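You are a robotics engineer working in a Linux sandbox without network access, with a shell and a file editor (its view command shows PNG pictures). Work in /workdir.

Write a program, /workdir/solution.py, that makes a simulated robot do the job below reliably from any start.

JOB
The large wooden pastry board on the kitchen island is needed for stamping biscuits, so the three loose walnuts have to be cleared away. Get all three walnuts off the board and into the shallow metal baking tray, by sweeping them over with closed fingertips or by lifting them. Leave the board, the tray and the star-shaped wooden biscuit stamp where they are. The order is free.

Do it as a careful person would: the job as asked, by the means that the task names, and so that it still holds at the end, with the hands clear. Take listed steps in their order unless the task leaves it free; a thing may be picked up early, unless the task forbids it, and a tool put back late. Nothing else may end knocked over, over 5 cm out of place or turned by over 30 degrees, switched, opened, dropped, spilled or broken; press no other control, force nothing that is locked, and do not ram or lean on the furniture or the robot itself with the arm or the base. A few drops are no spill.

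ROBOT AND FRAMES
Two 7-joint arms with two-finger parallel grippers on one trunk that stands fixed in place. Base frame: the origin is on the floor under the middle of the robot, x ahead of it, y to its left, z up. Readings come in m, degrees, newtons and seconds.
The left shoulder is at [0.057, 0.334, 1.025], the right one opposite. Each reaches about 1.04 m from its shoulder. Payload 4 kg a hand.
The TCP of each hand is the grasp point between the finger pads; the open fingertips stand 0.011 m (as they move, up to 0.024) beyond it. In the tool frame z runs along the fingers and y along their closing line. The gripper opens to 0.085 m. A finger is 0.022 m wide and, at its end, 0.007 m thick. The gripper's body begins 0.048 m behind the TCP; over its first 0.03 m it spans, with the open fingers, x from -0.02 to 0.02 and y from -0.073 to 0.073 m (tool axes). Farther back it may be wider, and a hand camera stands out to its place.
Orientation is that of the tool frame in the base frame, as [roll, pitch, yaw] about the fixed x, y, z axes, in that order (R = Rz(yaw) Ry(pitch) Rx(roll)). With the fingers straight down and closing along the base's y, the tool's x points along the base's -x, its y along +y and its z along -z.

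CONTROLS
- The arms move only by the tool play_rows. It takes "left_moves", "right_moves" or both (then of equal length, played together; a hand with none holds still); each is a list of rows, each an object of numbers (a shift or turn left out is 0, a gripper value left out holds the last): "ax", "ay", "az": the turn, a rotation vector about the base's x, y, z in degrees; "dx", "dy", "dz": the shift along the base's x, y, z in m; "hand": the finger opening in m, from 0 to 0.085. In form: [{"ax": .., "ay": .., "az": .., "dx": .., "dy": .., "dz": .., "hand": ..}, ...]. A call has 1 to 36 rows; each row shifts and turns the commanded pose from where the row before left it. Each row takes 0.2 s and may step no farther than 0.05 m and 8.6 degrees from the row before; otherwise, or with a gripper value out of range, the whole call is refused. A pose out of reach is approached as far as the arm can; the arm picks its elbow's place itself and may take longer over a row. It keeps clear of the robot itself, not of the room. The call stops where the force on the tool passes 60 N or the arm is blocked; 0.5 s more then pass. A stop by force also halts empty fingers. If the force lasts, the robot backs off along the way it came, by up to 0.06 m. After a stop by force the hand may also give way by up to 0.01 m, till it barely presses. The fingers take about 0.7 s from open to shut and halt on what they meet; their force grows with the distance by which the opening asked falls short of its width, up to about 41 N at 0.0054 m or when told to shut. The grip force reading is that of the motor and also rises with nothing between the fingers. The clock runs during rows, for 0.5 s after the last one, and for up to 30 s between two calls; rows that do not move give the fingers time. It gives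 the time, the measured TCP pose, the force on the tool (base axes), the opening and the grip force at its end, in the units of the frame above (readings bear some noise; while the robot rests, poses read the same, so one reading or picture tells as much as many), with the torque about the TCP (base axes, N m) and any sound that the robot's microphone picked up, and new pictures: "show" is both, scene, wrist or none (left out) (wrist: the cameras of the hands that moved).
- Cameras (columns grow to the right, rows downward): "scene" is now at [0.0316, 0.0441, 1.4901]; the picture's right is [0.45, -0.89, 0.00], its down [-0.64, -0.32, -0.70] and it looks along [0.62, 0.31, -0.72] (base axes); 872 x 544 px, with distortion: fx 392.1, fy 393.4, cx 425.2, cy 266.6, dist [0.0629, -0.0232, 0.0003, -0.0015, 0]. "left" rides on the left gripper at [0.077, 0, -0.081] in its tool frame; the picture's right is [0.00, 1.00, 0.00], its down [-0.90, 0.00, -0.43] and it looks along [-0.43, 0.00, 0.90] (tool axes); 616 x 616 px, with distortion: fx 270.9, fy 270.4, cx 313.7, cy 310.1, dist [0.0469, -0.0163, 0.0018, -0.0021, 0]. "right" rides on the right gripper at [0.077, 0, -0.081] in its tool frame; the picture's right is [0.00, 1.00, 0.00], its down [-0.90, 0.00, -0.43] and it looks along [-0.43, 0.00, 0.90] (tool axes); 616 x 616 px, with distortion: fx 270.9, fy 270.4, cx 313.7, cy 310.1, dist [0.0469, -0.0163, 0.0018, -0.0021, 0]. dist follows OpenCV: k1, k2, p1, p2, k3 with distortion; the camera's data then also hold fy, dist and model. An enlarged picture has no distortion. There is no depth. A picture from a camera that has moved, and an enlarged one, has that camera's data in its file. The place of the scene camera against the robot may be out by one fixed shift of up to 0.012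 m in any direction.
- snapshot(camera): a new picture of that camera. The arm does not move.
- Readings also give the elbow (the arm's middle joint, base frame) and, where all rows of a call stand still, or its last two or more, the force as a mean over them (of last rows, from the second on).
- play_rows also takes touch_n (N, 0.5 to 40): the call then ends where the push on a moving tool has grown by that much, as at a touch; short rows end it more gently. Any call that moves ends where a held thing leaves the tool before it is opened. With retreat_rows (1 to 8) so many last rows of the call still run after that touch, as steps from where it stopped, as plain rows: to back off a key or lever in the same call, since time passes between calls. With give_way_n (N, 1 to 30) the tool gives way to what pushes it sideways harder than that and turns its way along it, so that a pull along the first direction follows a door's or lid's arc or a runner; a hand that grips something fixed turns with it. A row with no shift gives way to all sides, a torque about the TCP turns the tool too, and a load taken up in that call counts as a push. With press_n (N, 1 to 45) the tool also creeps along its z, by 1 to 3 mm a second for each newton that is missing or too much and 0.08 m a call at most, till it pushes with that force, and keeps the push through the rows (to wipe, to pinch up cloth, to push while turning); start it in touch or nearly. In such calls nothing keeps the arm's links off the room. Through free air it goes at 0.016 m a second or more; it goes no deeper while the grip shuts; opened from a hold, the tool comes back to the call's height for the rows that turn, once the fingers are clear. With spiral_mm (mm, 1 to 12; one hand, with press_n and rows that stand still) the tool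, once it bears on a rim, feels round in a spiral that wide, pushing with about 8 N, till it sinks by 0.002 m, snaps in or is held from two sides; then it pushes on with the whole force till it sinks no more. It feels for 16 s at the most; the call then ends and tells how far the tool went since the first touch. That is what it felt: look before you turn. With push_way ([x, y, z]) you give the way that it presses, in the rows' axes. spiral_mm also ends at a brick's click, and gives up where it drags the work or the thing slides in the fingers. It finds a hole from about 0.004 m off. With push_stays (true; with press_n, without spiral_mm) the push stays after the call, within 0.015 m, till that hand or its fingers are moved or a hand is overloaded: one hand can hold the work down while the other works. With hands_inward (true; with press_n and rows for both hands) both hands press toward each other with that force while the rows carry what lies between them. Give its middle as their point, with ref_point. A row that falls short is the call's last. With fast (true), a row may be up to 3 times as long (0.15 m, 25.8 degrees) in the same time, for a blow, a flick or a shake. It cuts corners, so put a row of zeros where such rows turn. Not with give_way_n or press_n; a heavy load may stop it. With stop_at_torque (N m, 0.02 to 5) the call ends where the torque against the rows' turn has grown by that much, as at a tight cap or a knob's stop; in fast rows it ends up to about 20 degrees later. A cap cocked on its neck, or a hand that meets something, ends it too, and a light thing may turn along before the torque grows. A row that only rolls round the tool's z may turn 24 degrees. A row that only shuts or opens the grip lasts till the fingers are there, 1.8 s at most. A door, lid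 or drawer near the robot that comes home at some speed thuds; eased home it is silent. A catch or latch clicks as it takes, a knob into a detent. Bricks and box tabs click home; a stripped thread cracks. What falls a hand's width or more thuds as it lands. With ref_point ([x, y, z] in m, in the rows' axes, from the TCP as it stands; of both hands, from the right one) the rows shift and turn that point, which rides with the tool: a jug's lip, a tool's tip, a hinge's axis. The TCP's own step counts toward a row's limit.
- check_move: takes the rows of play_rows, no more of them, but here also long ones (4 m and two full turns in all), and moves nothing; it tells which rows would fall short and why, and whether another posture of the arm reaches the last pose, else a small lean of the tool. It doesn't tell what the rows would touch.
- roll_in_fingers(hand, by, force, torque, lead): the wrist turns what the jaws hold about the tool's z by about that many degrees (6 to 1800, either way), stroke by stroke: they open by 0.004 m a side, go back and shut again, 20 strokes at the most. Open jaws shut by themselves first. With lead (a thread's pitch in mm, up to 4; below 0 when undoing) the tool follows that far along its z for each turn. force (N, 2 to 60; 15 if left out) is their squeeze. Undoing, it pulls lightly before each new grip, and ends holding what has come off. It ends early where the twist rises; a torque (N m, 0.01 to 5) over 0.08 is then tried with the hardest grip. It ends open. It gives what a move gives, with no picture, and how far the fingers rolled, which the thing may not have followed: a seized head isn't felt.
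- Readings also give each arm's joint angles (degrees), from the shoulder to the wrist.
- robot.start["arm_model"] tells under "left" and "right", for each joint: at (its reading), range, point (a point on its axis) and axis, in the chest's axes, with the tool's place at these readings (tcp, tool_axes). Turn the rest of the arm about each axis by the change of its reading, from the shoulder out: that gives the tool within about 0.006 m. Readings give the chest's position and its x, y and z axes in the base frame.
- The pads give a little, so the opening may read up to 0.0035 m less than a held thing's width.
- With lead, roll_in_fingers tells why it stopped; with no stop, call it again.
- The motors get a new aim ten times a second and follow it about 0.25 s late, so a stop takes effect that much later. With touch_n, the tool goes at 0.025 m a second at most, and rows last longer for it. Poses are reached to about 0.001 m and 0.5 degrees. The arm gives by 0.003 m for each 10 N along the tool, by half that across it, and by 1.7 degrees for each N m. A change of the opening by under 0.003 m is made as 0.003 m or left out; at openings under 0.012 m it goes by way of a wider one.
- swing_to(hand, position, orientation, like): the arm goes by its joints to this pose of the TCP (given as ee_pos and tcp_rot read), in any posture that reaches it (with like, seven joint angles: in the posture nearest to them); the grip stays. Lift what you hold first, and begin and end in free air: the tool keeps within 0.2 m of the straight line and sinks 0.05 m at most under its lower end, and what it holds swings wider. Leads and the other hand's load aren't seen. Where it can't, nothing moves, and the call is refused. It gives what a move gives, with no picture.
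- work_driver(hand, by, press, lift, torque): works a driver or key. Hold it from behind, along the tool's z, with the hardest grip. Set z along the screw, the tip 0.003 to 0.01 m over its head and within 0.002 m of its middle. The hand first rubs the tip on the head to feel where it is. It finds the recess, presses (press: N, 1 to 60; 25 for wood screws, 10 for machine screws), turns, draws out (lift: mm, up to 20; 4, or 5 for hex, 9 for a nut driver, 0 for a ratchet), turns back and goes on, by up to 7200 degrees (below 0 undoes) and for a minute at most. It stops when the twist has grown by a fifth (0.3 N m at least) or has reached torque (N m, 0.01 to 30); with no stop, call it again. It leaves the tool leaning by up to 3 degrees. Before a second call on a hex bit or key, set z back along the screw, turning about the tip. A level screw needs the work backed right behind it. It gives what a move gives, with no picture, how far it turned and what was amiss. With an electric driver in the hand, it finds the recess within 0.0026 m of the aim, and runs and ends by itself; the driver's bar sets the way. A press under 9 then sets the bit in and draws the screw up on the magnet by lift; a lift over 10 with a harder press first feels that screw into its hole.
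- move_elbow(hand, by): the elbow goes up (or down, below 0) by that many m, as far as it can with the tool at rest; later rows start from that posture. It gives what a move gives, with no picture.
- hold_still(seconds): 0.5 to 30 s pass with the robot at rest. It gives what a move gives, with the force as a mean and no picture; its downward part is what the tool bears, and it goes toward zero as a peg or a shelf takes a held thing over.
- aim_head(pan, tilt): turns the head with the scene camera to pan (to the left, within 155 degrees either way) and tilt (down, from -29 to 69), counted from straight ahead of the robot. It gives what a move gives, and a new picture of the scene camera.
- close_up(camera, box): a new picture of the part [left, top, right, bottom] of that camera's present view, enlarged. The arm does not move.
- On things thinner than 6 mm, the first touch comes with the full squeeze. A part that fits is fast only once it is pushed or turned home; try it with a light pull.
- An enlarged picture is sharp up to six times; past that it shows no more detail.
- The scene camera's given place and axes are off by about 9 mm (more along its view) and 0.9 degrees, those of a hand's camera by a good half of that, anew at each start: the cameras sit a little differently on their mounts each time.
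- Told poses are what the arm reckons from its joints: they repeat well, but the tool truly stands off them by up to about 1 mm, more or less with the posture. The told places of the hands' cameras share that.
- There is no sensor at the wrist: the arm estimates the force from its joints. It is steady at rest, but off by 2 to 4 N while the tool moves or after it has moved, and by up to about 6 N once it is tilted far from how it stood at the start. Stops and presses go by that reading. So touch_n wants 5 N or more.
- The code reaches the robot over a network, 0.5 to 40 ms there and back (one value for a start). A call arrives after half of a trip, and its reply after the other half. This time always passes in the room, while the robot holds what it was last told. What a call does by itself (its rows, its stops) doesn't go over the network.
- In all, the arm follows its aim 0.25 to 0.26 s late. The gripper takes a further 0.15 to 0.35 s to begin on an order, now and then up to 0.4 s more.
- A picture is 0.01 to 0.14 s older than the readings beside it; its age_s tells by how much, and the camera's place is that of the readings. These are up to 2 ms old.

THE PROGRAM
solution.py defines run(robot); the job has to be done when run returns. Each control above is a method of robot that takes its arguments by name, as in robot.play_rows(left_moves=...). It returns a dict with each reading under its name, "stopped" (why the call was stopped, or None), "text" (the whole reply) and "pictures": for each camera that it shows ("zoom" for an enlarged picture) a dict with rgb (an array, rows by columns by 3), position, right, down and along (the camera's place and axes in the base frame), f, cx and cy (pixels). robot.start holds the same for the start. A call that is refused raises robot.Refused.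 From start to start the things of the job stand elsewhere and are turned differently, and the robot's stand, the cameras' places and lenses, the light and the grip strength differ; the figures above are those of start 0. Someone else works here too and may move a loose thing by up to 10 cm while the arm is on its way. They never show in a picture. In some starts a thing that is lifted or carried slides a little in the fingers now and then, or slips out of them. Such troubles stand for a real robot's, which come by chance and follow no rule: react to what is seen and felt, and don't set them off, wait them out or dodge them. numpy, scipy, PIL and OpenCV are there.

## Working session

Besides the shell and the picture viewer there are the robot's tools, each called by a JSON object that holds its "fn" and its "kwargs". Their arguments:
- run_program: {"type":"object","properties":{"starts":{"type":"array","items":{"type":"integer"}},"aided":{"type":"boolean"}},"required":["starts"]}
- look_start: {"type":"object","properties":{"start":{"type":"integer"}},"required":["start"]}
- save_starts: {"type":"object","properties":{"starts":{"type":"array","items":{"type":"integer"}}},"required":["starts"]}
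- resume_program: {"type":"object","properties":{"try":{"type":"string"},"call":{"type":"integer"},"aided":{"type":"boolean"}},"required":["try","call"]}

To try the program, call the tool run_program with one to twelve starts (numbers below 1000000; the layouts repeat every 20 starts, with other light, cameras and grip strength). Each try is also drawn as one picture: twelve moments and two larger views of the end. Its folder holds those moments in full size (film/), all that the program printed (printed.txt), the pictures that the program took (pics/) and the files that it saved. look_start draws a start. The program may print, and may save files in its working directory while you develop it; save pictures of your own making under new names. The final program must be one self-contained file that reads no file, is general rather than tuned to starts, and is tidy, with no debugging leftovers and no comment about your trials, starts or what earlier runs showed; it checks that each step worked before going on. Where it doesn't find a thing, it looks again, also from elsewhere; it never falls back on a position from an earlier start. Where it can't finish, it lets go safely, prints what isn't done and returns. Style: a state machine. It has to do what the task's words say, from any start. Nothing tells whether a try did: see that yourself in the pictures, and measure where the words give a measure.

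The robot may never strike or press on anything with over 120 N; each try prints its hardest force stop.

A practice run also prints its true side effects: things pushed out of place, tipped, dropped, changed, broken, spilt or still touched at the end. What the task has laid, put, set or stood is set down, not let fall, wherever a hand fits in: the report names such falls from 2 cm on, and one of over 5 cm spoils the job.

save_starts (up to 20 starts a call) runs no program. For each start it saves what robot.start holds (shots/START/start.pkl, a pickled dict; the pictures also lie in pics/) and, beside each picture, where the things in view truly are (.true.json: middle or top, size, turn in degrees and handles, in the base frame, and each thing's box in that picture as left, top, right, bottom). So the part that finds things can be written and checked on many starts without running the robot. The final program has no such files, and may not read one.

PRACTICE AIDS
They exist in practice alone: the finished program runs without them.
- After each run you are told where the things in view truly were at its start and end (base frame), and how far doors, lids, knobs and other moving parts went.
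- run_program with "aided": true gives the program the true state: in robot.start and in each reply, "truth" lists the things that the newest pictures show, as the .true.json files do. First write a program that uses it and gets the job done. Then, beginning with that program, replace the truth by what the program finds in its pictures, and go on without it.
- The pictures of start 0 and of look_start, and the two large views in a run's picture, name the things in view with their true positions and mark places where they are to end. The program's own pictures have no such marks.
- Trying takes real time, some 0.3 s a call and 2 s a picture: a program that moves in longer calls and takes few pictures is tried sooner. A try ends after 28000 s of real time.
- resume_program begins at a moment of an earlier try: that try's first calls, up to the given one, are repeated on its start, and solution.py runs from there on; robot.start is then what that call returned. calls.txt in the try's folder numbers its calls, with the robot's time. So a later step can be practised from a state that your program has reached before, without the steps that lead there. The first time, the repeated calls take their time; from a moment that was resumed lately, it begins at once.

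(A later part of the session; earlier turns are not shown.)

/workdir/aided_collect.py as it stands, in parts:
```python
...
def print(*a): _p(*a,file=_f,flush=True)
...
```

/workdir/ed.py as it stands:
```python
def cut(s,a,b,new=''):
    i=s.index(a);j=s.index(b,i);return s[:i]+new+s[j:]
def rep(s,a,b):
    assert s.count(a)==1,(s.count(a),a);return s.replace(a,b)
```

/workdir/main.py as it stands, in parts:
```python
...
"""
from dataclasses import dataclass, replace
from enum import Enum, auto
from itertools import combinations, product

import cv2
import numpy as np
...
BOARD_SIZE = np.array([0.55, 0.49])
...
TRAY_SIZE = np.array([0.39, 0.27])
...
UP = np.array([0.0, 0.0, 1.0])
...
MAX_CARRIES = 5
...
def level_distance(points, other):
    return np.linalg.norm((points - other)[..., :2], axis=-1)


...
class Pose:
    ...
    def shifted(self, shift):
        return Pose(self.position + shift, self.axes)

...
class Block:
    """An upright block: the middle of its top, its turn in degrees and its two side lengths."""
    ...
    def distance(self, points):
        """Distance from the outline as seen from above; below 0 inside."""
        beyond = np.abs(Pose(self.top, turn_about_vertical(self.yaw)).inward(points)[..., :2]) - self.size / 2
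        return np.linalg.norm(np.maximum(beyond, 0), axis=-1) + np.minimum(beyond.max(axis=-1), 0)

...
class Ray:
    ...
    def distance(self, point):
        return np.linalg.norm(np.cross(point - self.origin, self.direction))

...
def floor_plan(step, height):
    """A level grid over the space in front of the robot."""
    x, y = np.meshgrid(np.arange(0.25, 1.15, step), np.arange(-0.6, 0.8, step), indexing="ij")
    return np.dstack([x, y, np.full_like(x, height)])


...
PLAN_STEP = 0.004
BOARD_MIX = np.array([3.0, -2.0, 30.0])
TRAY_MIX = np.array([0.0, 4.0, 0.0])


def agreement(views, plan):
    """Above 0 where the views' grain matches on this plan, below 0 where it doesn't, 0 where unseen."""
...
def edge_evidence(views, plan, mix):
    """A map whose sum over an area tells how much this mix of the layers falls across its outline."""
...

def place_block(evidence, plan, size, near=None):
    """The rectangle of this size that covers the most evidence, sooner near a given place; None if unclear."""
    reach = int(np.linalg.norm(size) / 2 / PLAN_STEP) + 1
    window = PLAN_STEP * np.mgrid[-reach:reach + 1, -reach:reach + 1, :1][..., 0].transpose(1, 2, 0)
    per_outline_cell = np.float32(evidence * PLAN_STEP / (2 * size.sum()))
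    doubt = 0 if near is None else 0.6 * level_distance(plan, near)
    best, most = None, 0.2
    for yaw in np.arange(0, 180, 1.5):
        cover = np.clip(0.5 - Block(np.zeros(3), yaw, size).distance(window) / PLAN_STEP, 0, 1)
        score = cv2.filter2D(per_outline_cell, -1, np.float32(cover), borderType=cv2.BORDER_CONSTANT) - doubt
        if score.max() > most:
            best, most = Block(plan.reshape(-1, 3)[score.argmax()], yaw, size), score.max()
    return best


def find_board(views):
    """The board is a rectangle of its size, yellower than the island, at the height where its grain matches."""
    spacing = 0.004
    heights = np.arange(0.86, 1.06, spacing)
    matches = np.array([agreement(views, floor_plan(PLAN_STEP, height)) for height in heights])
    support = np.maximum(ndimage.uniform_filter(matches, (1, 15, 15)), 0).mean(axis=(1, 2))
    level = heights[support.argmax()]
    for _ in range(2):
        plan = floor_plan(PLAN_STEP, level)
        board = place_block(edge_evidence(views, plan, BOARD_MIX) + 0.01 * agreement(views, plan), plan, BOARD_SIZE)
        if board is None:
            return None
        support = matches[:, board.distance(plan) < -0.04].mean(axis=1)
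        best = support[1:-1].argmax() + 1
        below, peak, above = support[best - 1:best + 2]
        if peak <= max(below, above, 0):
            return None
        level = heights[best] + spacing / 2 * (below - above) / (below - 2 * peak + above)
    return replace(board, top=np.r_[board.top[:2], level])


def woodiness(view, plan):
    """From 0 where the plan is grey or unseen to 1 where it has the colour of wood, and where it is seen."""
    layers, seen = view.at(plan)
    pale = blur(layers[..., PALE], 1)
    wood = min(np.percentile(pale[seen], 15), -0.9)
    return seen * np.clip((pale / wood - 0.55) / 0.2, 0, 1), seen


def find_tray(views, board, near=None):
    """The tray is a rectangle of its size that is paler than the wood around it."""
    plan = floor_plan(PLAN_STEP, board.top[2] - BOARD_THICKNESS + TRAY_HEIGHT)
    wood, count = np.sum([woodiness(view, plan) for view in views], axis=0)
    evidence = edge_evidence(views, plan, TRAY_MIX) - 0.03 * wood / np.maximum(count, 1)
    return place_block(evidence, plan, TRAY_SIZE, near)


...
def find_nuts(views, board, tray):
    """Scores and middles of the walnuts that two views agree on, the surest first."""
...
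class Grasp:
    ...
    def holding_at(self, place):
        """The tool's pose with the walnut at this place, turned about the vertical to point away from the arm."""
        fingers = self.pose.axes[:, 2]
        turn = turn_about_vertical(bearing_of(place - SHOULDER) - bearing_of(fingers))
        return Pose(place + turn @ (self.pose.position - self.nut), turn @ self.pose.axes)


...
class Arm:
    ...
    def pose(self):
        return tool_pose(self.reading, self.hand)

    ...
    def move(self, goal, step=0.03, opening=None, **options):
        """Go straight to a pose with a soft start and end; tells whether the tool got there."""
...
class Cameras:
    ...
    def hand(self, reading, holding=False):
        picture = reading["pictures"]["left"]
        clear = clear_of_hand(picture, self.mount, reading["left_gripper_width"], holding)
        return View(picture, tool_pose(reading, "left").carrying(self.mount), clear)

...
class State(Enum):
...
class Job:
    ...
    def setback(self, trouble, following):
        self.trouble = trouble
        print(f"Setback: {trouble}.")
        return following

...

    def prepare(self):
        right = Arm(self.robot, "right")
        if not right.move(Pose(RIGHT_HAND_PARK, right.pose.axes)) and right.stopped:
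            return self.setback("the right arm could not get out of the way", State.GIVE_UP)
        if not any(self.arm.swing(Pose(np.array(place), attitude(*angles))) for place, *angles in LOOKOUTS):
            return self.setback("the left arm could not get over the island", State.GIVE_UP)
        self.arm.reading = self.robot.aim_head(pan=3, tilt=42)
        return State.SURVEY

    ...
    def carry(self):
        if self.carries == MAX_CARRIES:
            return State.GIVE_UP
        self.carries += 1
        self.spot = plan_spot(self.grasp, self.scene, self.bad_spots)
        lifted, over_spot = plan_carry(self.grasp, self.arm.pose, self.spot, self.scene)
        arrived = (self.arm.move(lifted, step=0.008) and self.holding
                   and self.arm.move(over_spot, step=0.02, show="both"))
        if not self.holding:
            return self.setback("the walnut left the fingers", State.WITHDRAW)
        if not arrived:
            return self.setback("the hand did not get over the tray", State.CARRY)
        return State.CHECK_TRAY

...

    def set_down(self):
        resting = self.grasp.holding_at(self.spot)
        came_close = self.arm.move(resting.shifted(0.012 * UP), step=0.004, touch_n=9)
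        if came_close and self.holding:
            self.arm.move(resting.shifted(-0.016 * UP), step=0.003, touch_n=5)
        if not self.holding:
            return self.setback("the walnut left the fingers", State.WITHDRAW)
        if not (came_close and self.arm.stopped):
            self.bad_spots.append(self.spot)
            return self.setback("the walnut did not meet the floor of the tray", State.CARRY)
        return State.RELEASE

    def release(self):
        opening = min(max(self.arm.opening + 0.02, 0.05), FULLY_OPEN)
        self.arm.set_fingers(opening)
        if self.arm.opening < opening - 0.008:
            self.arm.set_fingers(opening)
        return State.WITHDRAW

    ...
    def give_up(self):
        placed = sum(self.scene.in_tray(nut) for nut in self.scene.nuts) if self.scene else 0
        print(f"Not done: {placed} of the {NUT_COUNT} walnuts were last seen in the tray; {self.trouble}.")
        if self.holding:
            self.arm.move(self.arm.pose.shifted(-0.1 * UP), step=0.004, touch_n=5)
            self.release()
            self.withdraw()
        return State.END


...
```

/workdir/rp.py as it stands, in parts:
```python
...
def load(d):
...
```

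```bash
cd /workdir && cat rp.py v6.py v7.py tail.py ed.py sheet.py; ls runs runs/006; nproc; free -g
```

```text
import pickle,glob,time,numpy as np,sys
from main import *
import main
np.set_printoptions(precision=3,suppress=True,linewidth=220)
def load(d):
    log=pickle.load(open(d+'/log.pkl','rb'));S=[];prev=None
    for n,r in log:
        if n=='survey':
            if prev!='survey' or 'scene' in r['pictures']: S.append([])
            S[-1].append(r)
        prev=n
    C=Cameras(log[0][1]);C.calibrate_hand(S[0][:4])
    return log,S,C
from rp import *
import v5
from sheet import sheet
ims=[]
for L in (LOOKOUTS,LOOKOUTS+MORE_LOOKOUTS):
    Q=[v5.q([*p,b,t]) for p,b,t in L];c=v5.cover(Q);print(v5.score(Q),c[v5.CORE].min(),c[v5.ROI].min(),[round(np.linalg.norm(Pose(np.array(p),attitude(b,t)).backed_off(HAND_LENGTH).position-SHOULDER),2).item() for p,b,t in L])
for d in sorted(glob.glob('runs/00[34]_*')):
    log=pickle.load(open(d+'/log.pkl','rb'));C=Cameras(log[0][1]);R=[r for n,r in log if n.startswith('survey')];C.calibrate_hand(R)
    B=[t for n,r in log for t in r.get('truth',[]) if t['name']=='pastry board'][0]
    b=find_board([C.hand(r) for r in R]);print(d[-2:],(b.top-B['centre']-.014*UP)*1e3,b.yaw)
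log,S,C=load('runs/005_start107')
for R in S:
    t=time.time();b=find_board([C.hand(r) for r in R]);print(len(R),b.top,b.yaw,time.time()-t)
from rp import *
from sheet import sheet
log,S,C=load(sys.argv[1])
print(C.calibrated,Cameras(log[0][1]).mount.inward(C.mount.position)*1e3)
R=S[0]
for k in sorted({4,len(R)}):
    V=[C.hand(r) for r in R[:k]]
    hs=np.arange(0.90, 1.0, 0.004)
    m=np.array([agreement(V, floor_plan(PLAN_STEP, h)) for h in hs])
    print(np.maximum(ndimage.uniform_filter(m, (1, 15, 15)), 0).mean(axis=(1, 2))*100)
    b=find_board(V);print(b)
sheet([r['pictures']['left']['rgb'] for r in R[:4]],2,616)


# ---- practice-only recorder
import pickle as _pickle
class _Rec:
    def __init__(s, robot):
        s._r = robot; s.start = robot.start; s.Refused = robot.Refused; s.log = [('start', robot.start)]; s.state = ''
        s.f = open('trace.txt', 'w')
    def __getattr__(s, name):
        def call(**k):
            r = getattr(s._r, name)(**k); s.log.append((s.state, r))
            print('   ', len(s.log) - 1, name, r.get('time_s'), r.get('left_ee_pos'), r.get('left_tcp_rot'), 'F', r.get('left_ft_force'), 'w', r.get('left_gripper_width'), r.get('left_finger_force'), r.get('stopped'),
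                  [l for l in r['text'].split('\n') if not l.startswith(('left', 'right', 'chest', 'head', 'time_s', 'truth', 'stopped'))][:3] or '', file=s.f, flush=True)
            return r
        return call
def _wrap(job, rec):
    for st in State:
        n = st.name.lower()
        if hasattr(job, n):
            def w(f=getattr(job, n), n=n):
                rec.state = n; print(n, file=rec.f); out = f()
                if n == 'survey' and job.scene:
                    sc = job.scene; print('      board', sc.board.top.round(3), sc.board.yaw, 'tray', sc.tray.top.round(3), sc.tray.yaw, 'stamp', sc.stamp and sc.stamp.top.round(3), 'nuts', *[x.round(3) for x in sc.nuts], sc.complete, job.cameras.calibrated, file=rec.f)
                if n in ('choose', 'approach', 'reach') and job.grasp:
                    g = job.grasp; print('      nut', g.nut.round(4), 'cost', round(g.cost, 2), 'z', g.pose.axes[:, 2].round(2), 'y', g.pose.axes[:, 1].round(2), g.opening, file=rec.f)
                if n == 'carry': print('      spot', job.spot.round(3), file=rec.f)
                return out
            setattr(job, n, w)
def run(robot):
    rec = _Rec(robot); job = Job(rec); _wrap(job, rec)
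    if '_hook' in globals(): _hook(job, rec)
    try: job.run()
    finally: _pickle.dump(rec.log, open('log.pkl', 'wb'))
def cut(s,a,b,new=''):
    i=s.index(a);j=s.index(b,i);return s[:i]+new+s[j:]
def rep(s,a,b):
    assert s.count(a)==1,(s.count(a),a);return s.replace(a,b)
import sys,pickle,cv2,numpy as np
def sheet(ims,cols,w,out='m.png'):
    ims=[cv2.resize(m,(w,int(w*m.shape[0]/m.shape[1])),interpolation=cv2.INTER_AREA if m.shape[1]>w else cv2.INTER_CUBIC) for m in ims]
    h=max(m.shape[0] for m in ims)
    ims=[np.pad(m,((0,h-m.shape[0]),(0,0),(0,0))) for m in ims]
    while len(ims)%cols: ims.append(np.zeros_like(ims[0]))
    cv2.imwrite(out,np.vstack([np.hstack(ims[k:k+cols]) for k in range(0,len(ims),cols)])[...,::-1])
if __name__=='__main__':
    log=pickle.load(open(sys.argv[1]+'/log.pkl','rb'));cam=sys.argv[2];ims=[]
    for n,r in log:
        if cam in (r.get('pictures') or {}):
            m=r['pictures'][cam]['rgb'].copy();cv2.putText(m,n,(10,30),0,1,(0,255,0),2);ims.append(m)
    sheet(ims[int(sys.argv[3]):int(sys.argv[4])],int(sys.argv[5]),int(sys.argv[6]))
runs:
002_start9
003_start1
003_start14
003_start19
003_start9
004_start20
004_start24
004_start27
004_start33
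004_start35
004_start37
004_start42
004_start48
004_start51
004_start56
005_start101
005_start107
005_start119
006_start200
006_start202
006_start203
006_start204
006_start205
006_start206
006_start207
006_start208
006_start209
006_start210
006_start214
006_start217
2
               total        used        free      shared  buff/cache   available
Mem:               3           0           3           0           0           3
Swap:              0           0           0ls: cannot access 'runs/006': No such file or directory
```

```bash
cd /workdir && cat > v8.py <<'E'
from rp import *
from scipy import signal
def scored(evidence, plan, size):
    reach = int(np.linalg.norm(size) / 2 / PLAN_STEP) + 1
    window = PLAN_STEP * np.mgrid[-reach:reach + 1, -reach:reach + 1, :1][..., 0].transpose(1, 2, 0)
    per_outline_cell = np.float32(evidence * PLAN_STEP / (2 * size.sum()))
    best, most = None, -9
    for yaw in np.arange(0, 180, 1.5):
        cover = np.clip(0.5 - Block(np.zeros(3), yaw, size).distance(window) / PLAN_STEP, 0, 1)
        score = cv2.filter2D(per_outline_cell, -1, np.float32(cover), borderType=cv2.BORDER_CONSTANT)
        if score.max() > most:
            best, most = Block(plan.reshape(-1, 3)[score.argmax()], yaw, size), score.max()
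    return best,most
for d in sorted(glob.glob('runs/00[56]_*')):
    log,S,C=load(d)
    for R in [S[0][:4]]+([S[0]] if len(S[0])>4 else []):
        V=[C.hand(r) for r in R]
        hs=np.arange(0.86, 1.06, 0.004)
        m=np.array([agreement(V, floor_plan(PLAN_STEP, h)) for h in hs])
        sup=np.maximum(ndimage.uniform_filter(m, (1, 15, 15)), 0).mean(axis=(1, 2))
        pk=signal.find_peaks(sup)[0]; pk=pk[np.argsort(-sup[pk])][:3]
        out=[]
        for p in pk:
            plan=floor_plan(PLAN_STEP,hs[p])
            b,s=scored(edge_evidence(V, plan, BOARD_MIX) + 0.01 * m[p], plan, BOARD_SIZE)
            ins=m[:,b.distance(plan)<-0.04].mean(axis=1)
            out.append('h %.3f sup %.1f sc %.2f (%.2f %.2f %3.0f) in %.2f best %.3f'%(hs[p],sup[p]*100,s,*b.top[:2],b.yaw,ins[p],hs[ins.argmax()]))
        print(d[-3:],len(R),' | '.join(out),flush=True)
E
python v8.py
```

```text
101 4 h 0.948 sup 2.5 sc 0.46 (0.78 -0.30   0) in -0.08 best 0.968 | h 0.960 sup 2.5 sc 0.81 (0.77 -0.28   0) in 0.07 best 0.968 | h 0.968 sup 2.4 sc 0.47 (0.78 -0.28   0) in 0.12 best 0.968
107 4 h 0.960 sup 4.9 sc 0.61 (0.64 -0.23   0) in 0.25 best 0.960 | h 0.880 sup 0.3 sc 0.23 (0.59 -0.31 178) in -0.25 best 0.960 | h 1.048 sup 0.2 sc 0.21 (0.69 -0.13   4) in -0.18 best 0.960
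119 4 h 0.964 sup 5.9 sc 0.74 (0.67 -0.07   0) in 0.31 best 0.964 | h 0.936 sup 1.2 sc 0.30 (0.67 -0.08   0) in -0.34 best 0.964 | h 0.868 sup 0.1 sc 0.13 (0.57 0.51 159) in -0.09 best 1.060
200 4 h 0.960 sup 7.4 sc 0.64 (0.73 -0.13   0) in 0.28 best 0.960 | h 0.932 sup 4.4 sc 0.24 (0.58 0.39 178) in 0.04 best 0.944 | h 0.876 sup 2.3 sc 0.18 (0.69 0.35  88) in -0.13 best 0.948
202 4 h 0.964 sup 4.7 sc 0.51 (0.77 -0.16 178) in 0.19 best 0.964 | h 0.928 sup 2.6 sc 0.21 (0.57 0.36 178) in -0.04 best 0.948 | h 1.032 sup 0.3 sc 0.12 (0.63 0.38 178) in -0.18 best 0.948
203 4 h 0.964 sup 5.8 sc 0.63 (0.73 -0.09   0) in 0.25 best 0.964 | h 0.948 sup 3.7 sc 0.36 (0.73 -0.09   2) in -0.21 best 0.964 | h 0.888 sup 1.5 sc 0.18 (0.71 -0.12   0) in -0.26 best 0.964
204 4 h 0.960 sup 6.3 sc 0.70 (0.73 -0.11   0) in 0.27 best 0.960 | h 0.876 sup 0.9 sc 0.21 (0.71 -0.16   0) in -0.25 best 0.960 | h 0.904 sup 0.9 sc 0.18 (0.71 -0.14   0) in -0.29 best 0.960
205 4 h 0.964 sup 6.0 sc 0.49 (0.77 -0.15   0) in 0.24 best 0.964 | h 0.896 sup 1.6 sc 0.17 (0.55 0.20 178) in -0.20 best 0.952 | h 1.044 sup 0.2 sc 0.13 (0.64 0.38 178) in -0.12 best 0.944
206 4 h 0.960 sup 6.8 sc 0.65 (0.73 -0.18   0) in 0.29 best 0.960 | h 0.884 sup 1.2 sc 0.17 (0.68 -0.23  90) in -0.26 best 0.960 | h 1.004 sup 0.2 sc 0.20 (0.71 -0.11  92) in -0.30 best 0.960
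207 4 h 0.956 sup 9.2 sc 0.71 (0.64 -0.23   0) in 0.33 best 0.960 | h 0.864 sup 2.1 sc 0.18 (0.59 -0.31   0) in -0.22 best 0.956 | h 0.872 sup 2.1 sc 0.23 (0.52 0.39  88) in -0.09 best 0.948
208 4 h 0.960 sup 6.5 sc 0.60 (0.69 -0.23   0) in 0.30 best 0.960 | h 0.888 sup 1.5 sc 0.13 (0.53 0.42  90) in -0.12 best 0.948 | h 0.880 sup 1.5 sc 0.14 (0.55 0.40   0) in -0.15 best 0.944
209 4 h 0.964 sup 7.4 sc 0.66 (0.60 -0.24   0) in 0.33 best 0.964 | h 0.932 sup 6.0 sc 0.22 (0.62 0.28   2) in 0.03 best 0.944 | h 0.876 sup 2.1 sc 0.23 (0.52 0.33  88) in -0.10 best 0.944
210 4 h 0.960 sup 7.6 sc 0.64 (0.65 -0.23   0) in 0.34 best 0.960 | h 0.876 sup 1.9 sc 0.20 (0.55 0.34 178) in -0.13 best 0.948 | h 0.864 sup 1.8 sc 0.13 (0.51 0.45  92) in -0.04 best 0.944
214 4 h 0.932 sup 5.8 sc 0.31 (0.70 0.34  90) in 0.14 best 0.936 | h 0.968 sup 5.0 sc 0.54 (0.81 -0.23   0) in 0.17 best 0.968 | h 0.864 sup 1.7 sc 0.20 (0.72 0.32   0) in -0.16 best 0.936
214 9 h 0.932 sup 7.6 sc 0.30 (0.70 0.34  90) in 0.12 best 0.932 | h 0.964 sup 4.6 sc 0.66 (0.81 -0.24   0) in 0.20 best 0.968 | h 0.888 sup 0.3 sc 0.16 (0.79 -0.29  90) in -0.19 best 0.968
217 4 h 0.956 sup 6.1 sc 0.58 (0.80 -0.23   0) in 0.16 best 0.960 | h 0.876 sup 1.5 sc 0.15 (0.55 0.46   0) in -0.07 best 0.940 | h 1.052 sup 0.2 sc 0.15 (0.81 -0.24   0) in -0.10 best 0.960
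```

```bash
cd /workdir && cp main.py main_v1.py && cat > e1.py <<'E'
from ed import *
s=open('main.py').read()
s=cut(s,'def place_block(','def woodiness(','''def place_block(evidence, plan, size, near=None):
    """The score and the rectangle of this size that covers the most evidence, sooner near a given place."""
    reach = int(np.linalg.norm(size) / 2 / PLAN_STEP) + 1
    window = PLAN_STEP * np.mgrid[-reach:reach + 1, -reach:reach + 1, :1][..., 0].transpose(1, 2, 0)
    per_outline_cell = np.float32(evidence * PLAN_STEP / (2 * size.sum()))
    doubt = 0 if near is None else 0.6 * level_distance(plan, near)
    fits = []
    for yaw in np.arange(0, 180, 1.5):
        cover = np.clip(0.5 - Block(np.zeros(3), yaw, size).distance(window) / PLAN_STEP, 0, 1)
        score = cv2.filter2D(per_outline_cell, -1, np.float32(cover), borderType=cv2.BORDER_CONSTANT) - doubt
        fits.append((score.max(), Block(plan.reshape(-1, 3)[score.argmax()], yaw, size)))
    return max(fits, key=itemgetter(0))


def place_board(views, height):
    """The board is a rectangle of its size that is yellower than the island."""
    plan = floor_plan(PLAN_STEP, height)
    return place_block(edge_evidence(views, plan, BOARD_MIX) + 0.01 * agreement(views, plan), plan, BOARD_SIZE)


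def find_board(views):
    """The board's top lies at one of the heights where the views' grain matches; None if unclear."""
    spacing = 0.004
    heights = np.arange(0.86, 1.06, spacing)
    matches = np.array([agreement(views, floor_plan(PLAN_STEP, height)) for height in heights])
    support = np.maximum(ndimage.uniform_filter(matches, (1, 15, 15)), 0).mean(axis=(1, 2))
    peaks = support * (support == ndimage.maximum_filter(support, 5))
    _, board = max((place_board(views, height) for height in heights[peaks.argsort()[-3:]]), key=itemgetter(0))
    support = matches[:, board.distance(floor_plan(PLAN_STEP, 0)) < -0.04].mean(axis=1)
    best = support[1:-1].argmax() + 1
    below, peak, above = support[best - 1:best + 2]
    if peak <= max(below, above, 0):
        return None
    score, board = place_board(views, heights[best] + spacing / 2 * (below - above) / (below - 2 * peak + above))
    return board if score > CLEAR_BOARD else None


''')
s=rep(s,'''    """The tray is a rectangle of its size that is paler than the wood around it."""''','''    """The tray is a rectangle of its size that is paler than the wood around it; None if unclear."""''')
s=rep(s,'''    return place_block(evidence, plan, TRAY_SIZE, near)
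''','''    score, tray = place_block(evidence, plan, TRAY_SIZE, near)
    return tray if score > CLEAR_TRAY else None
''')
s=rep(s,'''TRAY_MIX = np.array([0.0, 4.0, 0.0])
''','''TRAY_MIX = np.array([0.0, 4.0, 0.0])
CLEAR_BOARD, CLEAR_TRAY = 0.33, 0.2
''')
s=rep(s,'from dataclasses import dataclass, replace\n','from dataclasses import dataclass\n')
s=rep(s,'from itertools import combinations, product\n','from itertools import combinations, product\nfrom operator import itemgetter\n')
open('main.py','w').write(s)
E
python e1.py && grep -n "replace(" main.py; cat > v9.py <<'E'
from rp import *
ob=main.place_block
sc=[]
def pb(*a,**k):
    r=ob(*a,**k);sc.append(r[0]);return r
main.place_block=pb
for d in sorted(sum([glob.glob(a) for a in sys.argv[1:]],[])):
    log,S,C=load(d)
    for R in S[:4]:
        for RR in [R[:4]]+([R] if len(R)>4 else []):
            sc.clear();t=time.time()
            V=[C.hand(r) for r in RR]
            b=find_board(V)
            if b is None: print(d[-3:],len(RR),'NO BOARD',np.array(sc));continue
            tr=find_tray(V,b);f=find_nuts(V,b,tr)
            print(d[-3:],len(RR),b.top,b.yaw,tr.top[:2],tr.yaw,np.array(sc).round(2),np.array([x for x,_ in f]).round(2),round(time.time()-t,1),flush=True)
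E
(python v9.py 'runs/005_*' 'runs/006_start20[0-4]' > o1.txt &  python v9.py 'runs/006_start20[5-9]' 'runs/006_start21*' > o2.txt; wait); cat o1.txt o2.txt
```

```text
101 4 [ 0.778 -0.276  0.968] 0.0 [0.69  0.208] 118.5 [0.4  0.81 0.46 0.46 0.64] [0.33 0.3  0.29] 8.0
101 4 [ 0.774 -0.28   0.965] 0.0 [0.69  0.208] 120.0 [0.18 0.14 0.82 0.62 0.76] [0.39 0.32 0.29] 8.1
101 4 [ 0.774 -0.28   0.966] 0.0 [0.69  0.208] 118.5 [0.17 0.13 0.83 0.58 0.71] [0.4  0.39 0.32] 8.0
101 4 [ 0.774 -0.28   0.964] 0.0 [0.69  0.208] 120.0 [0.14 0.17 0.84 0.67 0.76] [0.4  0.39 0.36] 7.8
107 4 [ 0.638 -0.228  0.961] 0.0 [0.546 0.232] 178.5 [0.21 0.23 0.61 0.61 0.6 ] [0.35 0.33 0.26] 8.1
107 4 [ 0.638 -0.228  0.96 ] 0.0 [0.546 0.232] 178.5 [0.24 0.22 0.62 0.62 0.59] [0.4  0.35 0.35] 8.6
107 4 [ 0.638 -0.228  0.96 ] 0.0 [0.546 0.232] 178.5 [0.2  0.21 0.63 0.62 0.59] [0.41 0.33] 8.5
107 9 [ 0.638 -0.228  0.96 ] 0.0 [0.546 0.232] 178.5 [0.15 0.16 0.29 0.66 0.58] [0.41 0.41 0.34] 14.7
107 4 [ 0.638 -0.232  0.96 ] 0.0 [0.546 0.232] 178.5 [0.21 0.23 0.64 0.66 0.58] [0.41 0.4 ] 7.8
107 9 [ 0.638 -0.232  0.959] 0.0 [0.546 0.232] 178.5 [0.15 0.59 0.26 0.68 0.57] [0.41 0.41 0.41] 14.1
119 4 [ 0.674 -0.068  0.963] 0.0 [0.594 0.388] 159.0 [0.24 0.13 0.74 0.77 0.68] [0.35 0.28 0.28] 7.3
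119 4 [ 0.678 -0.068  0.963] 0.0 [0.594 0.388] 159.0 [0.23 0.15 0.84 0.79 0.68] [0.38 0.33 0.3 ] 7.4
119 4 [ 0.678 -0.068  0.962] 0.0 [0.594 0.388] 159.0 [0.24 0.14 0.85 0.79 0.67] [0.4  0.36 0.35] 6.9
119 4 [ 0.674 -0.068  0.963] 0.0 [0.594 0.388] 159.0 [0.24 0.14 0.76 0.8  0.67] [0.39 0.37 0.37] 6.4
200 4 [ 0.726 -0.132  0.961] 0.0 [0.674 0.26 ] 0.0 [0.18 0.24 0.64 0.63 0.82] [0.31 0.29 0.26] 7.2
200 4 [ 0.726 -0.132  0.961] 0.0 [0.674 0.26 ] 0.0 [0.18 0.26 0.64 0.63 0.83] [0.4  0.3  0.28] 7.3
200 4 [ 0.726 -0.132  0.962] 0.0 [0.674 0.26 ] 0.0 [0.18 0.25 0.66 0.63 0.83] [0.41 0.39 0.3 ] 7.7
200 4 [ 0.73  -0.132  0.962] 0.0 [0.674 0.26 ] 0.0 [0.19 0.25 0.66 0.62 0.82] [0.4  0.38 0.37] 7.1
202 4 [ 0.77  -0.16   0.964] 178.5 [0.722 0.232] 178.5 [0.15 0.21 0.51 0.5  0.81] [0.31 0.28 0.27] 8.7
202 4 [ 0.77  -0.16   0.963] 178.5 [0.722 0.232] 178.5 [0.12 0.16 0.52 0.51 0.79] [0.36 0.31 0.31] 9.0
202 4 [ 0.77  -0.16   0.964] 178.5 [0.722 0.232] 178.5 [0.15 0.22 0.52 0.51 0.79] [0.35 0.33 0.29] 8.5
202 4 [ 0.77  -0.16   0.966] 178.5 [0.722 0.232] 178.5 [0.15 0.21 0.53 0.5  0.78] [0.36 0.34 0.3 ] 8.6
203 4 [ 0.73  -0.088  0.964] 0.0 [0.638 0.336] 177.0 [0.12 0.18 0.63 0.64 0.64] [0.32 0.29 0.27] 8.6
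203 4 [ 0.726 -0.088  0.963] 0.0 [0.638 0.336] 177.0 [0.13 0.19 0.7  0.67 0.66] [0.4  0.3  0.29] 8.7
203 4 [ 0.726 -0.088  0.963] 0.0 [0.638 0.336] 177.0 [0.13 0.19 0.7  0.67 0.65] [0.42 0.4  0.28] 8.7
203 4 [ 0.726 -0.088  0.961] 0.0 [0.638 0.336] 177.0 [0.13 0.19 0.68 0.67 0.64] [0.42 0.4  0.38] 8.4
204 4 [ 0.726 -0.112  0.961] 0.0 [0.666 0.4  ] 153.0 [0.12 0.21 0.7  0.68 0.77] [0.34 0.33 0.29] 8.2
204 4 [ 0.726 -0.112  0.961] 0.0 [0.666 0.396] 153.0 [0.22 0.13 0.7  0.67 0.76] [0.41 0.33 0.32] 8.3
204 4 [ 0.726 -0.112  0.961] 0.0 [0.666 0.396] 154.5 [0.22 0.13 0.71 0.7  0.75] [0.43 0.42 0.31] 8.7
204 4 [ 0.726 -0.112  0.961] 0.0 [0.666 0.4  ] 153.0 [0.13 0.22 0.71 0.7  0.75] [0.44 0.41 0.37] 8.9
205 4 [ 0.774 -0.152  0.964] 0.0 [0.706 0.304] 172.5 [0.14 0.13 0.49 0.5  0.72] [0.3  0.28 0.23] 8.8
205 4 [ 0.774 -0.152  0.964] 0.0 [0.706 0.304] 172.5 [0.15 0.13 0.49 0.49 0.71] [0.35 0.29 0.28] 8.9
205 4 [ 0.774 -0.152  0.964] 0.0 [0.706 0.304] 172.5 [0.13 0.1  0.51 0.51 0.71] [0.35 0.31 0.28] 8.9
205 4 [ 0.774 -0.152  0.964] 0.0 [0.706 0.304] 172.5 [0.14 0.13 0.51 0.51 0.71] [0.34 0.34 0.3 ] 8.7
206 4 [ 0.726 -0.18   0.961] 0.0 [0.686 0.312] 166.5 [0.17 0.15 0.65 0.63 0.84] [0.29 0.28 0.24] 8.9
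206 4 [ 0.73  -0.18   0.962] 0.0 [0.686 0.312] 166.5 [0.13 0.14 0.64 0.64 0.81] [0.37 0.29 0.27] 9.3
206 4 [ 0.726 -0.18   0.962] 0.0 [0.686 0.312] 166.5 [0.14 0.15 0.66 0.64 0.79] [0.37 0.33 0.29] 8.9
206 4 [ 0.726 -0.18   0.962] 0.0 [0.686 0.312] 166.5 [0.17 0.14 0.66 0.65 0.79] [0.39 0.37 0.33] 8.7
207 4 [ 0.638 -0.232  0.959] 0.0 [0.55  0.232] 178.5 [0.21 0.18 0.71 0.73 0.54] [0.32 0.31 0.25] 8.7
207 4 [ 0.638 -0.232  0.96 ] 0.0 [0.546 0.232] 178.5 [0.21 0.16 0.72 0.72 0.56] [0.33 0.33 0.32] 8.7
207 4 [ 0.638 -0.232  0.96 ] 0.0 [0.546 0.232] 178.5 [0.21 0.18 0.72 0.71 0.55] [0.43 0.33 0.31] 8.5
207 4 [ 0.638 -0.232  0.96 ] 0.0 [0.55  0.232] 178.5 [0.22 0.15 0.72 0.74 0.55] [0.44 0.43 0.32] 8.2
208 4 [ 0.686 -0.232  0.96 ] 0.0 [0.666 0.268] 162.0 [0.14 0.13 0.6  0.6  0.77] [0.32 0.32 0.29] 8.1
208 4 [ 0.686 -0.232  0.96 ] 0.0 [0.666 0.268] 162.0 [0.14 0.14 0.6  0.6  0.76] [0.43 0.32 0.27] 7.4
208 4 [ 0.686 -0.232  0.961] 0.0 [0.666 0.268] 162.0 [0.14 0.14 0.61 0.61 0.76] [0.43 0.4  0.31] 7.5
208 4 [ 0.686 -0.232  0.963] 0.0 [0.666 0.268] 162.0 [0.15 0.15 0.59 0.58 0.75] [0.43 0.4  0.37] 7.2
209 4 [ 0.602 -0.236  0.963] 0.0 [0.554 0.16 ] 0.0 [0.23 0.22 0.66 0.69 0.6 ] [0.35 0.35 0.25] 7.7
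209 4 [ 0.602 -0.236  0.964] 0.0 [0.554 0.16 ] 0.0 [0.21 0.21 0.66 0.66 0.6 ] [0.43 0.35 0.26] 6.9
209 4 [ 0.602 -0.236  0.963] 0.0 [0.554 0.16 ] 0.0 [0.24 0.22 0.67 0.69 0.6 ] [0.43 0.38 0.35] 7.3
209 4 [ 0.602 -0.236  0.964] 0.0 [0.554 0.16 ] 0.0 [0.2  0.22 0.68 0.7  0.59] [0.44 0.42 0.36] 7.9
210 4 [ 0.654 -0.232  0.961] 0.0 [0.606 0.2  ] 172.5 [0.13 0.2  0.64 0.62 0.6 ] [0.33 0.31 0.28] 8.0
210 4 [ 0.654 -0.232  0.96 ] 0.0 [0.606 0.2  ] 172.5 [0.2  0.13 0.64 0.63 0.6 ] [0.33 0.33 0.33] 7.6
210 4 [ 0.654 -0.232  0.961] 0.0 [0.606 0.2  ] 172.5 [0.16 0.2  0.64 0.6  0.61] [0.43 0.34 0.3 ] 8.0
210 4 [ 0.654 -0.232  0.961] 0.0 [0.606 0.2  ] 172.5 [0.16 0.19 0.65 0.63 0.6 ] [0.43 0.4  0.32] 8.9
214 4 [ 0.806 -0.232  0.968] 0.0 [0.762 0.184] 3.0 [0.2  0.54 0.31 0.53 0.57] [0.3  0.29 0.27] 8.5
214 9 [ 0.806 -0.232  0.966] 0.0 [0.762 0.184] 3.0 [0.19 0.66 0.3  0.64 0.68] [0.34 0.31 0.29] 13.7
214 4 [ 0.806 -0.232  0.967] 0.0 [0.762 0.184] 3.0 [0.21 0.6  0.32 0.55 0.62] [0.3  0.3  0.28] 7.8
214 9 [ 0.806 -0.236  0.965] 0.0 [0.766 0.184] 3.0 [0.15 0.69 0.3  0.66 0.7 ] [0.33 0.31 0.29] 14.0
214 4 [ 0.806 -0.232  0.967] 0.0 [0.762 0.184] 3.0 [0.21 0.6  0.32 0.55 0.61] [0.31 0.28 0.28] 8.4
214 9 [ 0.806 -0.232  0.966] 0.0 [0.766 0.184] 3.0 [0.16 0.68 0.3  0.66 0.68] [0.34 0.31 0.3 ] 13.5
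214 4 [ 0.806 -0.232  0.967] 0.0 [0.762 0.184] 3.0 [0.17 0.6  0.32 0.56 0.61] [0.3  0.27 0.25] 7.6
214 9 [ 0.806 -0.232  0.966] 0.0 [0.766 0.184] 3.0 [0.16 0.69 0.3  0.66 0.69] [0.33 0.29 0.28] 13.0
217 4 [ 0.794 -0.232  0.961] 0.0 [0.702 0.256] 144.0 [0.15 0.15 0.58 0.6  0.88] [0.31 0.29 0.25] 8.4
217 4 [ 0.794 -0.232  0.963] 0.0 [0.702 0.256] 144.0 [0.16 0.14 0.62 0.58 0.88] [0.38 0.3  0.28] 8.8
217 4 [ 0.798 -0.232  0.961] 0.0 [0.702 0.256] 144.0 [0.16 0.15 0.63 0.62 0.87] [0.41 0.38 0.32] 8.5
217 4 [ 0.794 -0.232  0.962] 0.0 [0.702 0.256] 144.0 [0.16 0.15 0.62 0.6  0.87] [0.4  0.37 0.35] 8.3
```

```bash
cd /workdir && cat runs/006_start210/trace.txt | cut -c1-230 | head -75; ls runs/006_start210 shots | head -60
```

```text
prepare
    1 play_rows 2.0 [0.3612, 0.1059, 1.1512] [180.0, 0.0, 180.0] F [-0.4, 0.3, 0.3] w 0.0853 0.1 None 
    2 swing_to 8.6 [0.4998, 0.4096, 1.2601] [179.9, -21.1, -10.2] F [0.4, 1.5, 0.3] w 0.0853 0.0 None 
    3 aim_head 9.8 [0.4998, 0.4097, 1.2602] [179.9, -21.0, -10.2] F [0.3, 1.5, 0.3] w 0.0853 0.0 None 
survey
    4 play_rows 11.2 [0.4999, 0.41, 1.2601] [179.9, -21.0, -9.7] F [1.3, 1.8, 0.5] w 0.0853 0.1 None 
    5 play_rows 13.7 [0.5003, 0.2201, 1.2795] [-179.8, -20.1, -5.2] F [0.3, 0.9, -0.4] w 0.0853 0.1 None 
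    6 play_rows 16.2 [0.5402, 0.0206, 1.2599] [179.9, -25.9, -27.8] F [-0.7, 1.2, 0.3] w 0.0853 0.1 None 
    7 play_rows 18.4 [0.4699, -0.1104, 1.2401] [180.0, -25.9, -50.2] F [1.5, 0.9, -0.5] w 0.0853 0.0 None 
      board [ 0.654 -0.232  0.961] 0.0 tray [0.606 0.2   0.951] 172.5 stamp [ 0.714 -0.288  1.016] nuts [ 0.633 -0.084  0.976] [ 0.542 -0.173  0.976] [ 0.503 -0.065  0.976] True True
choose
      nut [ 0.5031 -0.0652  0.9755] cost 0.0 z [ 0.19 -0.17 -0.97] y [-0.67 -0.75  0.  ] 0.065
approach
    8 play_rows 30.3 [0.4805, -0.0448, 1.1292] [179.9, -15.2, -41.6] F [0.5, 0.7, 0.5] w 0.0651 0.0 None 
    9 play_rows 32.0 [0.4863, -0.0501, 1.0606] [-179.7, -15.0, -41.8] F [-0.3, 1.3, -0.4] w 0.0651 0.1 None 
      nut [ 0.5021 -0.0641  0.9755] cost 0.0 z [ 0.19 -0.17 -0.97] y [-0.67 -0.75  0.  ] 0.065
reach
    10 play_rows 36.0 [0.4999, -0.0624, 0.9892] [-179.7, -15.0, -41.8] F [1.3, 2.6, -0.2] w 0.0651 0.1 None 
      nut [ 0.501  -0.0641  0.9755] cost 0.0 z [ 0.19 -0.17 -0.97] y [-0.67 -0.75  0.  ] 0.065
grip
    11 play_rows 37.6 [0.5003, -0.0615, 0.9893] [180.0, -14.8, -42.1] F [0.5, 0.7, -0.1] w 0.0321 23.4 None 
carry
    12 play_rows 39.2 [0.5, -0.0621, 1.0031] [180.0, -14.8, -42.1] F [0.1, 2.3, -0.2] w 0.0321 24.3 None 
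    13 play_rows 43.4 [0.6036, 0.2009, 1.0035] [179.8, -15.1, -13.5] F [0.7, 0.7, 0.7] w 0.0321 23.9 None 
      spot [0.606 0.2   0.952]
check_tray
set_down
    14 play_rows 46.6 [0.6031, 0.2007, 0.976] [179.8, -15.1, -13.5] F [0.0, 1.2, -0.3] w 0.0324 23.8 None 
    15 play_rows 48.6 [0.6031, 0.2005, 0.9651] [-179.7, -15.0, -13.7] F [-1.0, 1.3, 0.6] w 0.0324 23.4 stopped in row 7 (left hand): the force on the tool changed by as much as was asked; the commanded pose now lies on the row's l
release
    16 play_rows 49.7 [0.6031, 0.2005, 0.9651] [-179.7, -15.0, -13.7] F [-0.9, 1.2, 0.1] w 0.0529 0.1 None 
withdraw
    17 play_rows 52.0 [0.5879, 0.2038, 1.0835] [-179.7, -15.0, -13.7] F [0.3, 1.1, -0.3] w 0.0529 0.0 None 
survey
    18 play_rows 55.2 [0.5, 0.4097, 1.2605] [179.7, -20.9, -10.0] F [-0.7, 1.0, -0.3] w 0.0848 0.0 None 
    19 play_rows 57.7 [0.4998, 0.2199, 1.2801] [-179.6, -20.1, -5.5] F [0.4, 1.4, 1.1] w 0.0848 0.0 None 
    20 play_rows 60.3 [0.5394, 0.0198, 1.2602] [-180.0, -26.0, -27.8] F [0.2, 0.9, 0.2] w 0.0848 0.1 None 
    21 play_rows 62.4 [0.4704, -0.1095, 1.24] [179.7, -25.7, -49.9] F [-0.1, 3.0, 0.1] w 0.0848 0.1 None 
      board [ 0.654 -0.232  0.96 ] 0.0 tray [0.606 0.2   0.95 ] 172.5 stamp [ 0.714 -0.284  1.015] nuts [ 0.633 -0.084  0.975] [ 0.542 -0.173  0.975] [0.607 0.201 0.951] True True
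choose
      nut [ 0.6329 -0.0839  0.9751] cost 0.0 z [ 0.21 -0.15 -0.97] y [-0.59 -0.81  0.  ] 0.065
approach
    22 play_rows 73.4 [0.6084, -0.0663, 1.1299] [179.9, -15.5, -35.8] F [0.5, -0.9, 0.2] w 0.0648 0.1 None 
    23 play_rows 75.2 [0.6143, -0.0703, 1.0595] [-179.7, -15.0, -35.9] F [-0.9, 0.5, 0.5] w 0.0648 0.1 None 
      nut [ 0.6319 -0.0839  0.9751] cost 0.0 z [ 0.21 -0.15 -0.97] y [-0.59 -0.81  0.  ] 0.065
reach
    24 play_rows 79.2 [0.6292, -0.0824, 0.9884] [-180.0, -14.6, -36.3] F [0.1, 1.0, 0.2] w 0.0648 0.1 None 
      nut [ 0.6308 -0.0828  0.9751] cost 0.0 z [ 0.21 -0.15 -0.97] y [-0.59 -0.81  0.  ] 0.065
grip
    25 play_rows 81.1 [0.6298, -0.0826, 0.989] [179.7, -14.9, -36.2] F [0.2, 0.9, 2.8] w 0.0321 23.7 None 
carry
    26 play_rows 82.6 [0.6296, -0.0829, 1.0023] [179.7, -14.9, -36.2] F [0.3, 0.3, -0.6] w 0.0321 24.1 None 
    27 play_rows 86.0 [0.6423, 0.1311, 1.0033] [-179.9, -14.9, -19.1] F [0.9, 0.4, 0.1] w 0.0321 23.2 None 
      spot [0.646 0.13  0.951]
check_tray
set_down
    28 play_rows 89.0 [0.6432, 0.1308, 0.9759] [-179.9, -14.9, -19.2] F [-0.6, 1.5, 0.5] w 0.0321 22.9 None 
    29 play_rows 91.1 [0.6439, 0.1306, 0.9648] [-179.9, -15.2, -19.2] F [-0.2, 2.1, 1.4] w 0.0321 24.2 stopped in row 8 (left hand): the force on the tool changed by as much as was asked; the commanded pose now lies on the row's l
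release
    30 play_rows 92.2 [0.6439, 0.1306, 0.9648] [-179.9, -15.2, -19.2] F [-0.2, 2.0, 1.1] w 0.0521 0.1 None 
withdraw
    31 play_rows 94.5 [0.6284, 0.1355, 1.0835] [-179.9, -15.2, -19.2] F [-0.3, 1.2, 0.2] w 0.0521 0.0 None 
survey
    32 play_rows 98.1 [0.4999, 0.4107, 1.2595] [179.6, -20.9, -9.8] F [-0.2, 1.2, 0.3] w 0.0853 0.1 None 
    33 play_rows 100.6 [0.5001, 0.2198, 1.2794] [-180.0, -19.9, -5.2] F [0.1, 3.0, 0.7] w 0.0853 0.0 None 
    34 play_rows 103.2 [0.5395, 0.0202, 1.2601] [-179.6, -26.0, -27.7] F [0.2, 1.1, 0.5] w 0.0853 0.0 None 
    35 play_rows 105.3 [0.4707, -0.1095, 1.2397] [179.6, -25.9, -49.8] F [0.6, 1.8, 0.2] w 0.0853 0.0 None 
      board [ 0.654 -0.232  0.961] 0.0 tray [0.606 0.2   0.951] 172.5 stamp [ 0.714 -0.284  1.016] nuts [0.647 0.131 0.952] [0.607 0.2   0.952] [ 0.543 -0.172  0.976] True True
choose
      nut [ 0.5432 -0.1723  0.9765] cost 0.0 z [ 0.18 -0.19 -0.97] y [-0.72 -0.69  0.  ] 0.065
approach
    36 play_rows 114.1 [0.5223, -0.1511, 1.1311] [-179.7, -15.1, -46.6] F [-0.3, 1.5, 0.9] w 0.0651 0.1 None 
    37 play_rows 115.8 [0.5277, -0.1555, 1.0616] [180.0, -15.4, -46.0] F [0.3, 1.2, 0.3] w 0.0651 0.1 None 
      nut [ 0.5432 -0.1733  0.9765] cost 0.0 z [ 0.18 -0.19 -0.97] y [-0.72 -0.69  0.  ] 0.065
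reach
runs/006_start210:
calls.txt
film
film.png
log.pkl
pics
printed.txt
solution.py
trace.txt

shots:
0
1
10
11
12
13
14
15
16
17
18
19
2
3
4
5
6
7
8
9
```

```bash
cd /workdir && cat > e2.py <<'E'
from ed import *
s=open('main.py').read()
s=rep(s,'''        if self.carries == MAX_CARRIES:
            return State.GIVE_UP
''','''        if self.carries == MAX_CARRIES:
            self.lower_to_touch()
            return State.RELEASE
''')
s=cut(s,'    def set_down(self):','    def release(self):','''    def set_down(self):
        resting = self.grasp.holding_at(self.spot)
        if self.arm.move(resting.shifted(0.012 * UP), step=0.004, touch_n=9) and self.holding:
            self.arm.move(resting.shifted(-0.016 * UP), step=0.003, touch_n=5)
        if not self.holding:
            return self.setback("the walnut left the fingers", State.WITHDRAW)
        if not self.arm.stopped or self.arm.pose.position[2] > resting.position[2] + 0.017:
            self.bad_spots.append(self.spot)
            return self.setback("the walnut did not meet the floor of the tray", State.CARRY)
        return State.RELEASE

''')
s=rep(s,'''    def prepare(self):
''','''    def lower_to_touch(self):
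        self.arm.move(self.arm.pose.shifted(-0.1 * UP), step=0.004, touch_n=6)

    def prepare(self):
''')
s=rep(s,'''            self.arm.move(self.arm.pose.shifted(-0.1 * UP), step=0.004, touch_n=5)
''','''            self.lower_to_touch()
''')
open('main.py','w').write(s)
E
python e2.py
python - <<'E'
import json,glob,numpy as np
for k in range(20):
    T={}
    for f in glob.glob(f'/workdir/shots/{k}/pics/*.true.json'):
        j=json.load(open(f)); j=j if isinstance(j,list) else j.get('things',j)
        for t in j: T[t['name']]=t
    g=lambda t:np.array(t.get('centre',t.get('top')))
    B=g(T['pastry board'])
    print(k,B[:2].round(2),{n[:12]:(g(t)-B)[:2].round(2).tolist() for n,t in T.items() if any(w in n for w in('walnut','stamp','tray'))})
E
```

```text
0 [ 0.72 -0.14] {'walnut': [-0.11, 0.06], 'baking tray': [-0.04, 0.4]}
1 [ 0.78 -0.28] {'walnut': [-0.11, 0.06], 'baking tray': [-0.08, 0.5]}Traceback (most recent call last):
  File "<stdin>", line 8, in <module>
KeyError: 'pastry board'
```

```bash
cd /workdir && python - <<'E'
import json,glob,numpy as np
for k in range(20):
    T=[]
    for f in glob.glob(f'/workdir/shots/{k}/pics/*.true.json'):
        j=json.load(open(f)); j=j if isinstance(j,list) else j.get('things',j)
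        T+=j
    g=lambda t:np.array(t.get('centre',t.get('top')))
    print(k,sorted({(t['name'],*g(t)[:2].round(2).tolist()) for t in T}))
E
```

```text
0 [('baking tray', 0.68, 0.26), ('pastry board', 0.72, -0.14), ('walnut', 0.57, 0.03), ('walnut', 0.62, -0.08), ('walnut', 0.7, 0.01)]
1 [('baking tray', 0.69, 0.21), ('pastry board', 0.78, -0.28), ('walnut', 0.63, -0.12), ('walnut', 0.67, -0.22), ('walnut', 0.76, -0.14)]
2 [('baking tray', 0.73, 0.24), ('walnut', 0.62, 0.01), ('walnut', 0.66, -0.1), ('walnut', 0.76, -0.01)]
3 [('baking tray', 0.64, 0.34), ('pastry board', 0.72, -0.09), ('walnut', 0.57, 0.08), ('walnut', 0.62, -0.03), ('walnut', 0.7, 0.06)]
4 [('baking tray', 0.67, 0.4), ('pastry board', 0.72, -0.11), ('walnut', 0.57, 0.06), ('walnut', 0.62, -0.05), ('walnut', 0.7, 0.04)]
5 [('baking tray', 0.71, 0.3), ('walnut', 0.62, 0.02), ('walnut', 0.66, -0.1), ('walnut', 0.76, -0.0)]
6 [('baking tray', 0.69, 0.31), ('pastry board', 0.72, -0.18), ('walnut', 0.57, -0.02), ('walnut', 0.62, -0.12), ('walnut', 0.7, -0.04)]
7 [('baking tray', 0.55, 0.23), ('biscuit barrel', 0.53, -0.6), ('boiled sweet', 0.67, -0.58), ('boiled sweet', 0.67, -0.57), ('boiled sweet', 0.67, -0.55), ('boiled sweet', 0.68, -0.58), ('boiled sweet', 0.68, -0.55), ('boiled sweet', 0.7, -0.54), ('boiled sweet', 0.71, -0.54), ('pastry board', 0.63, -0.24), ('star biscuit stamp', 0.69, -0.29), ('walnut', 0.48, -0.06), ('walnut', 0.52, -0.18), ('walnut', 0.61, -0.08)]
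8 [('baking tray', 0.67, 0.26), ('pastry board', 0.68, -0.24), ('star biscuit stamp', 0.74, -0.29), ('walnut', 0.53, -0.06), ('walnut', 0.57, -0.18), ('walnut', 0.66, -0.08)]
9 [('baking tray', 0.56, 0.16), ('biscuit barrel', 0.53, -0.6), ('biscuit barrel lid', 0.53, -0.6), ('boiled sweet', 0.67, -0.58), ('boiled sweet', 0.67, -0.57), ('boiled sweet', 0.67, -0.55), ('boiled sweet', 0.68, -0.58), ('glass trivet', 0.29, -0.57), ('pastry board', 0.6, -0.24), ('star biscuit stamp', 0.66, -0.29), ('sugar pot', 0.29, -0.57), ('walnut', 0.45, -0.06), ('walnut', 0.49, -0.18), ('walnut', 0.58, -0.08)]
10 [('baking tray', 0.61, 0.2), ('pastry board', 0.65, -0.24), ('star biscuit stamp', 0.71, -0.29), ('walnut', 0.5, -0.06), ('walnut', 0.54, -0.18), ('walnut', 0.63, -0.08)]
11 [('baking tray', 0.68, 0.3), ('biscuit barrel', 0.63, -0.56), ('biscuit barrel lid', 0.63, -0.56), ('glass trivet', 0.39, -0.52), ('pastry board', 0.7, -0.18), ('star biscuit stamp', 0.76, -0.24), ('sugar pot', 0.39, -0.52), ('walnut', 0.55, -0.02), ('walnut', 0.59, -0.12), ('walnut', 0.68, -0.04)]
12 [('baking tray', 0.71, 0.21), ('boiled sweet', 0.67, -0.55), ('boiled sweet', 0.68, -0.55), ('boiled sweet', 0.7, -0.54), ('pastry board', 0.75, -0.24), ('star biscuit stamp', 0.81, -0.29), ('walnut', 0.6, -0.06), ('walnut', 0.64, -0.18), ('walnut', 0.73, -0.08)]
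13 [('baking tray', 0.66, 0.31), ('pastry board', 0.72, -0.19), ('walnut', 0.57, -0.02), ('walnut', 0.62, -0.13), ('walnut', 0.7, -0.04)]
14 [('baking tray', 0.77, 0.18), ('biscuit barrel', 0.58, -0.6), ('biscuit barrel lid', 0.58, -0.6), ('walnut', 0.66, -0.06), ('walnut', 0.7, -0.18), ('walnut', 0.78, -0.08)]
15 [('baking tray', 0.73, 0.11), ('glass trivet', 0.34, -0.62), ('sugar pot', 0.34, -0.62), ('walnut', 0.62, -0.12), ('walnut', 0.66, -0.22), ('walnut', 0.75, -0.14)]
16 [('baking tray', 0.65, 0.3), ('pastry board', 0.68, -0.17), ('star biscuit stamp', 0.74, -0.22), ('walnut', 0.52, -0.0), ('walnut', 0.56, -0.11), ('walnut', 0.66, -0.02)]
17 [('baking tray', 0.71, 0.26), ('walnut', 0.65, -0.06), ('walnut', 0.69, -0.18), ('walnut', 0.78, -0.08)]
18 [('baking tray', 0.64, 0.29), ('pastry board', 0.72, -0.18), ('star biscuit stamp', 0.78, -0.24), ('walnut', 0.57, -0.01), ('walnut', 0.62, -0.12), ('walnut', 0.7, -0.03)]
19 [('baking tray', 0.6, 0.39), ('pastry board', 0.68, -0.07), ('star biscuit stamp', 0.74, -0.12), ('walnut', 0.52, 0.1), ('walnut', 0.56, -0.01), ('walnut', 0.66, 0.08)]
```

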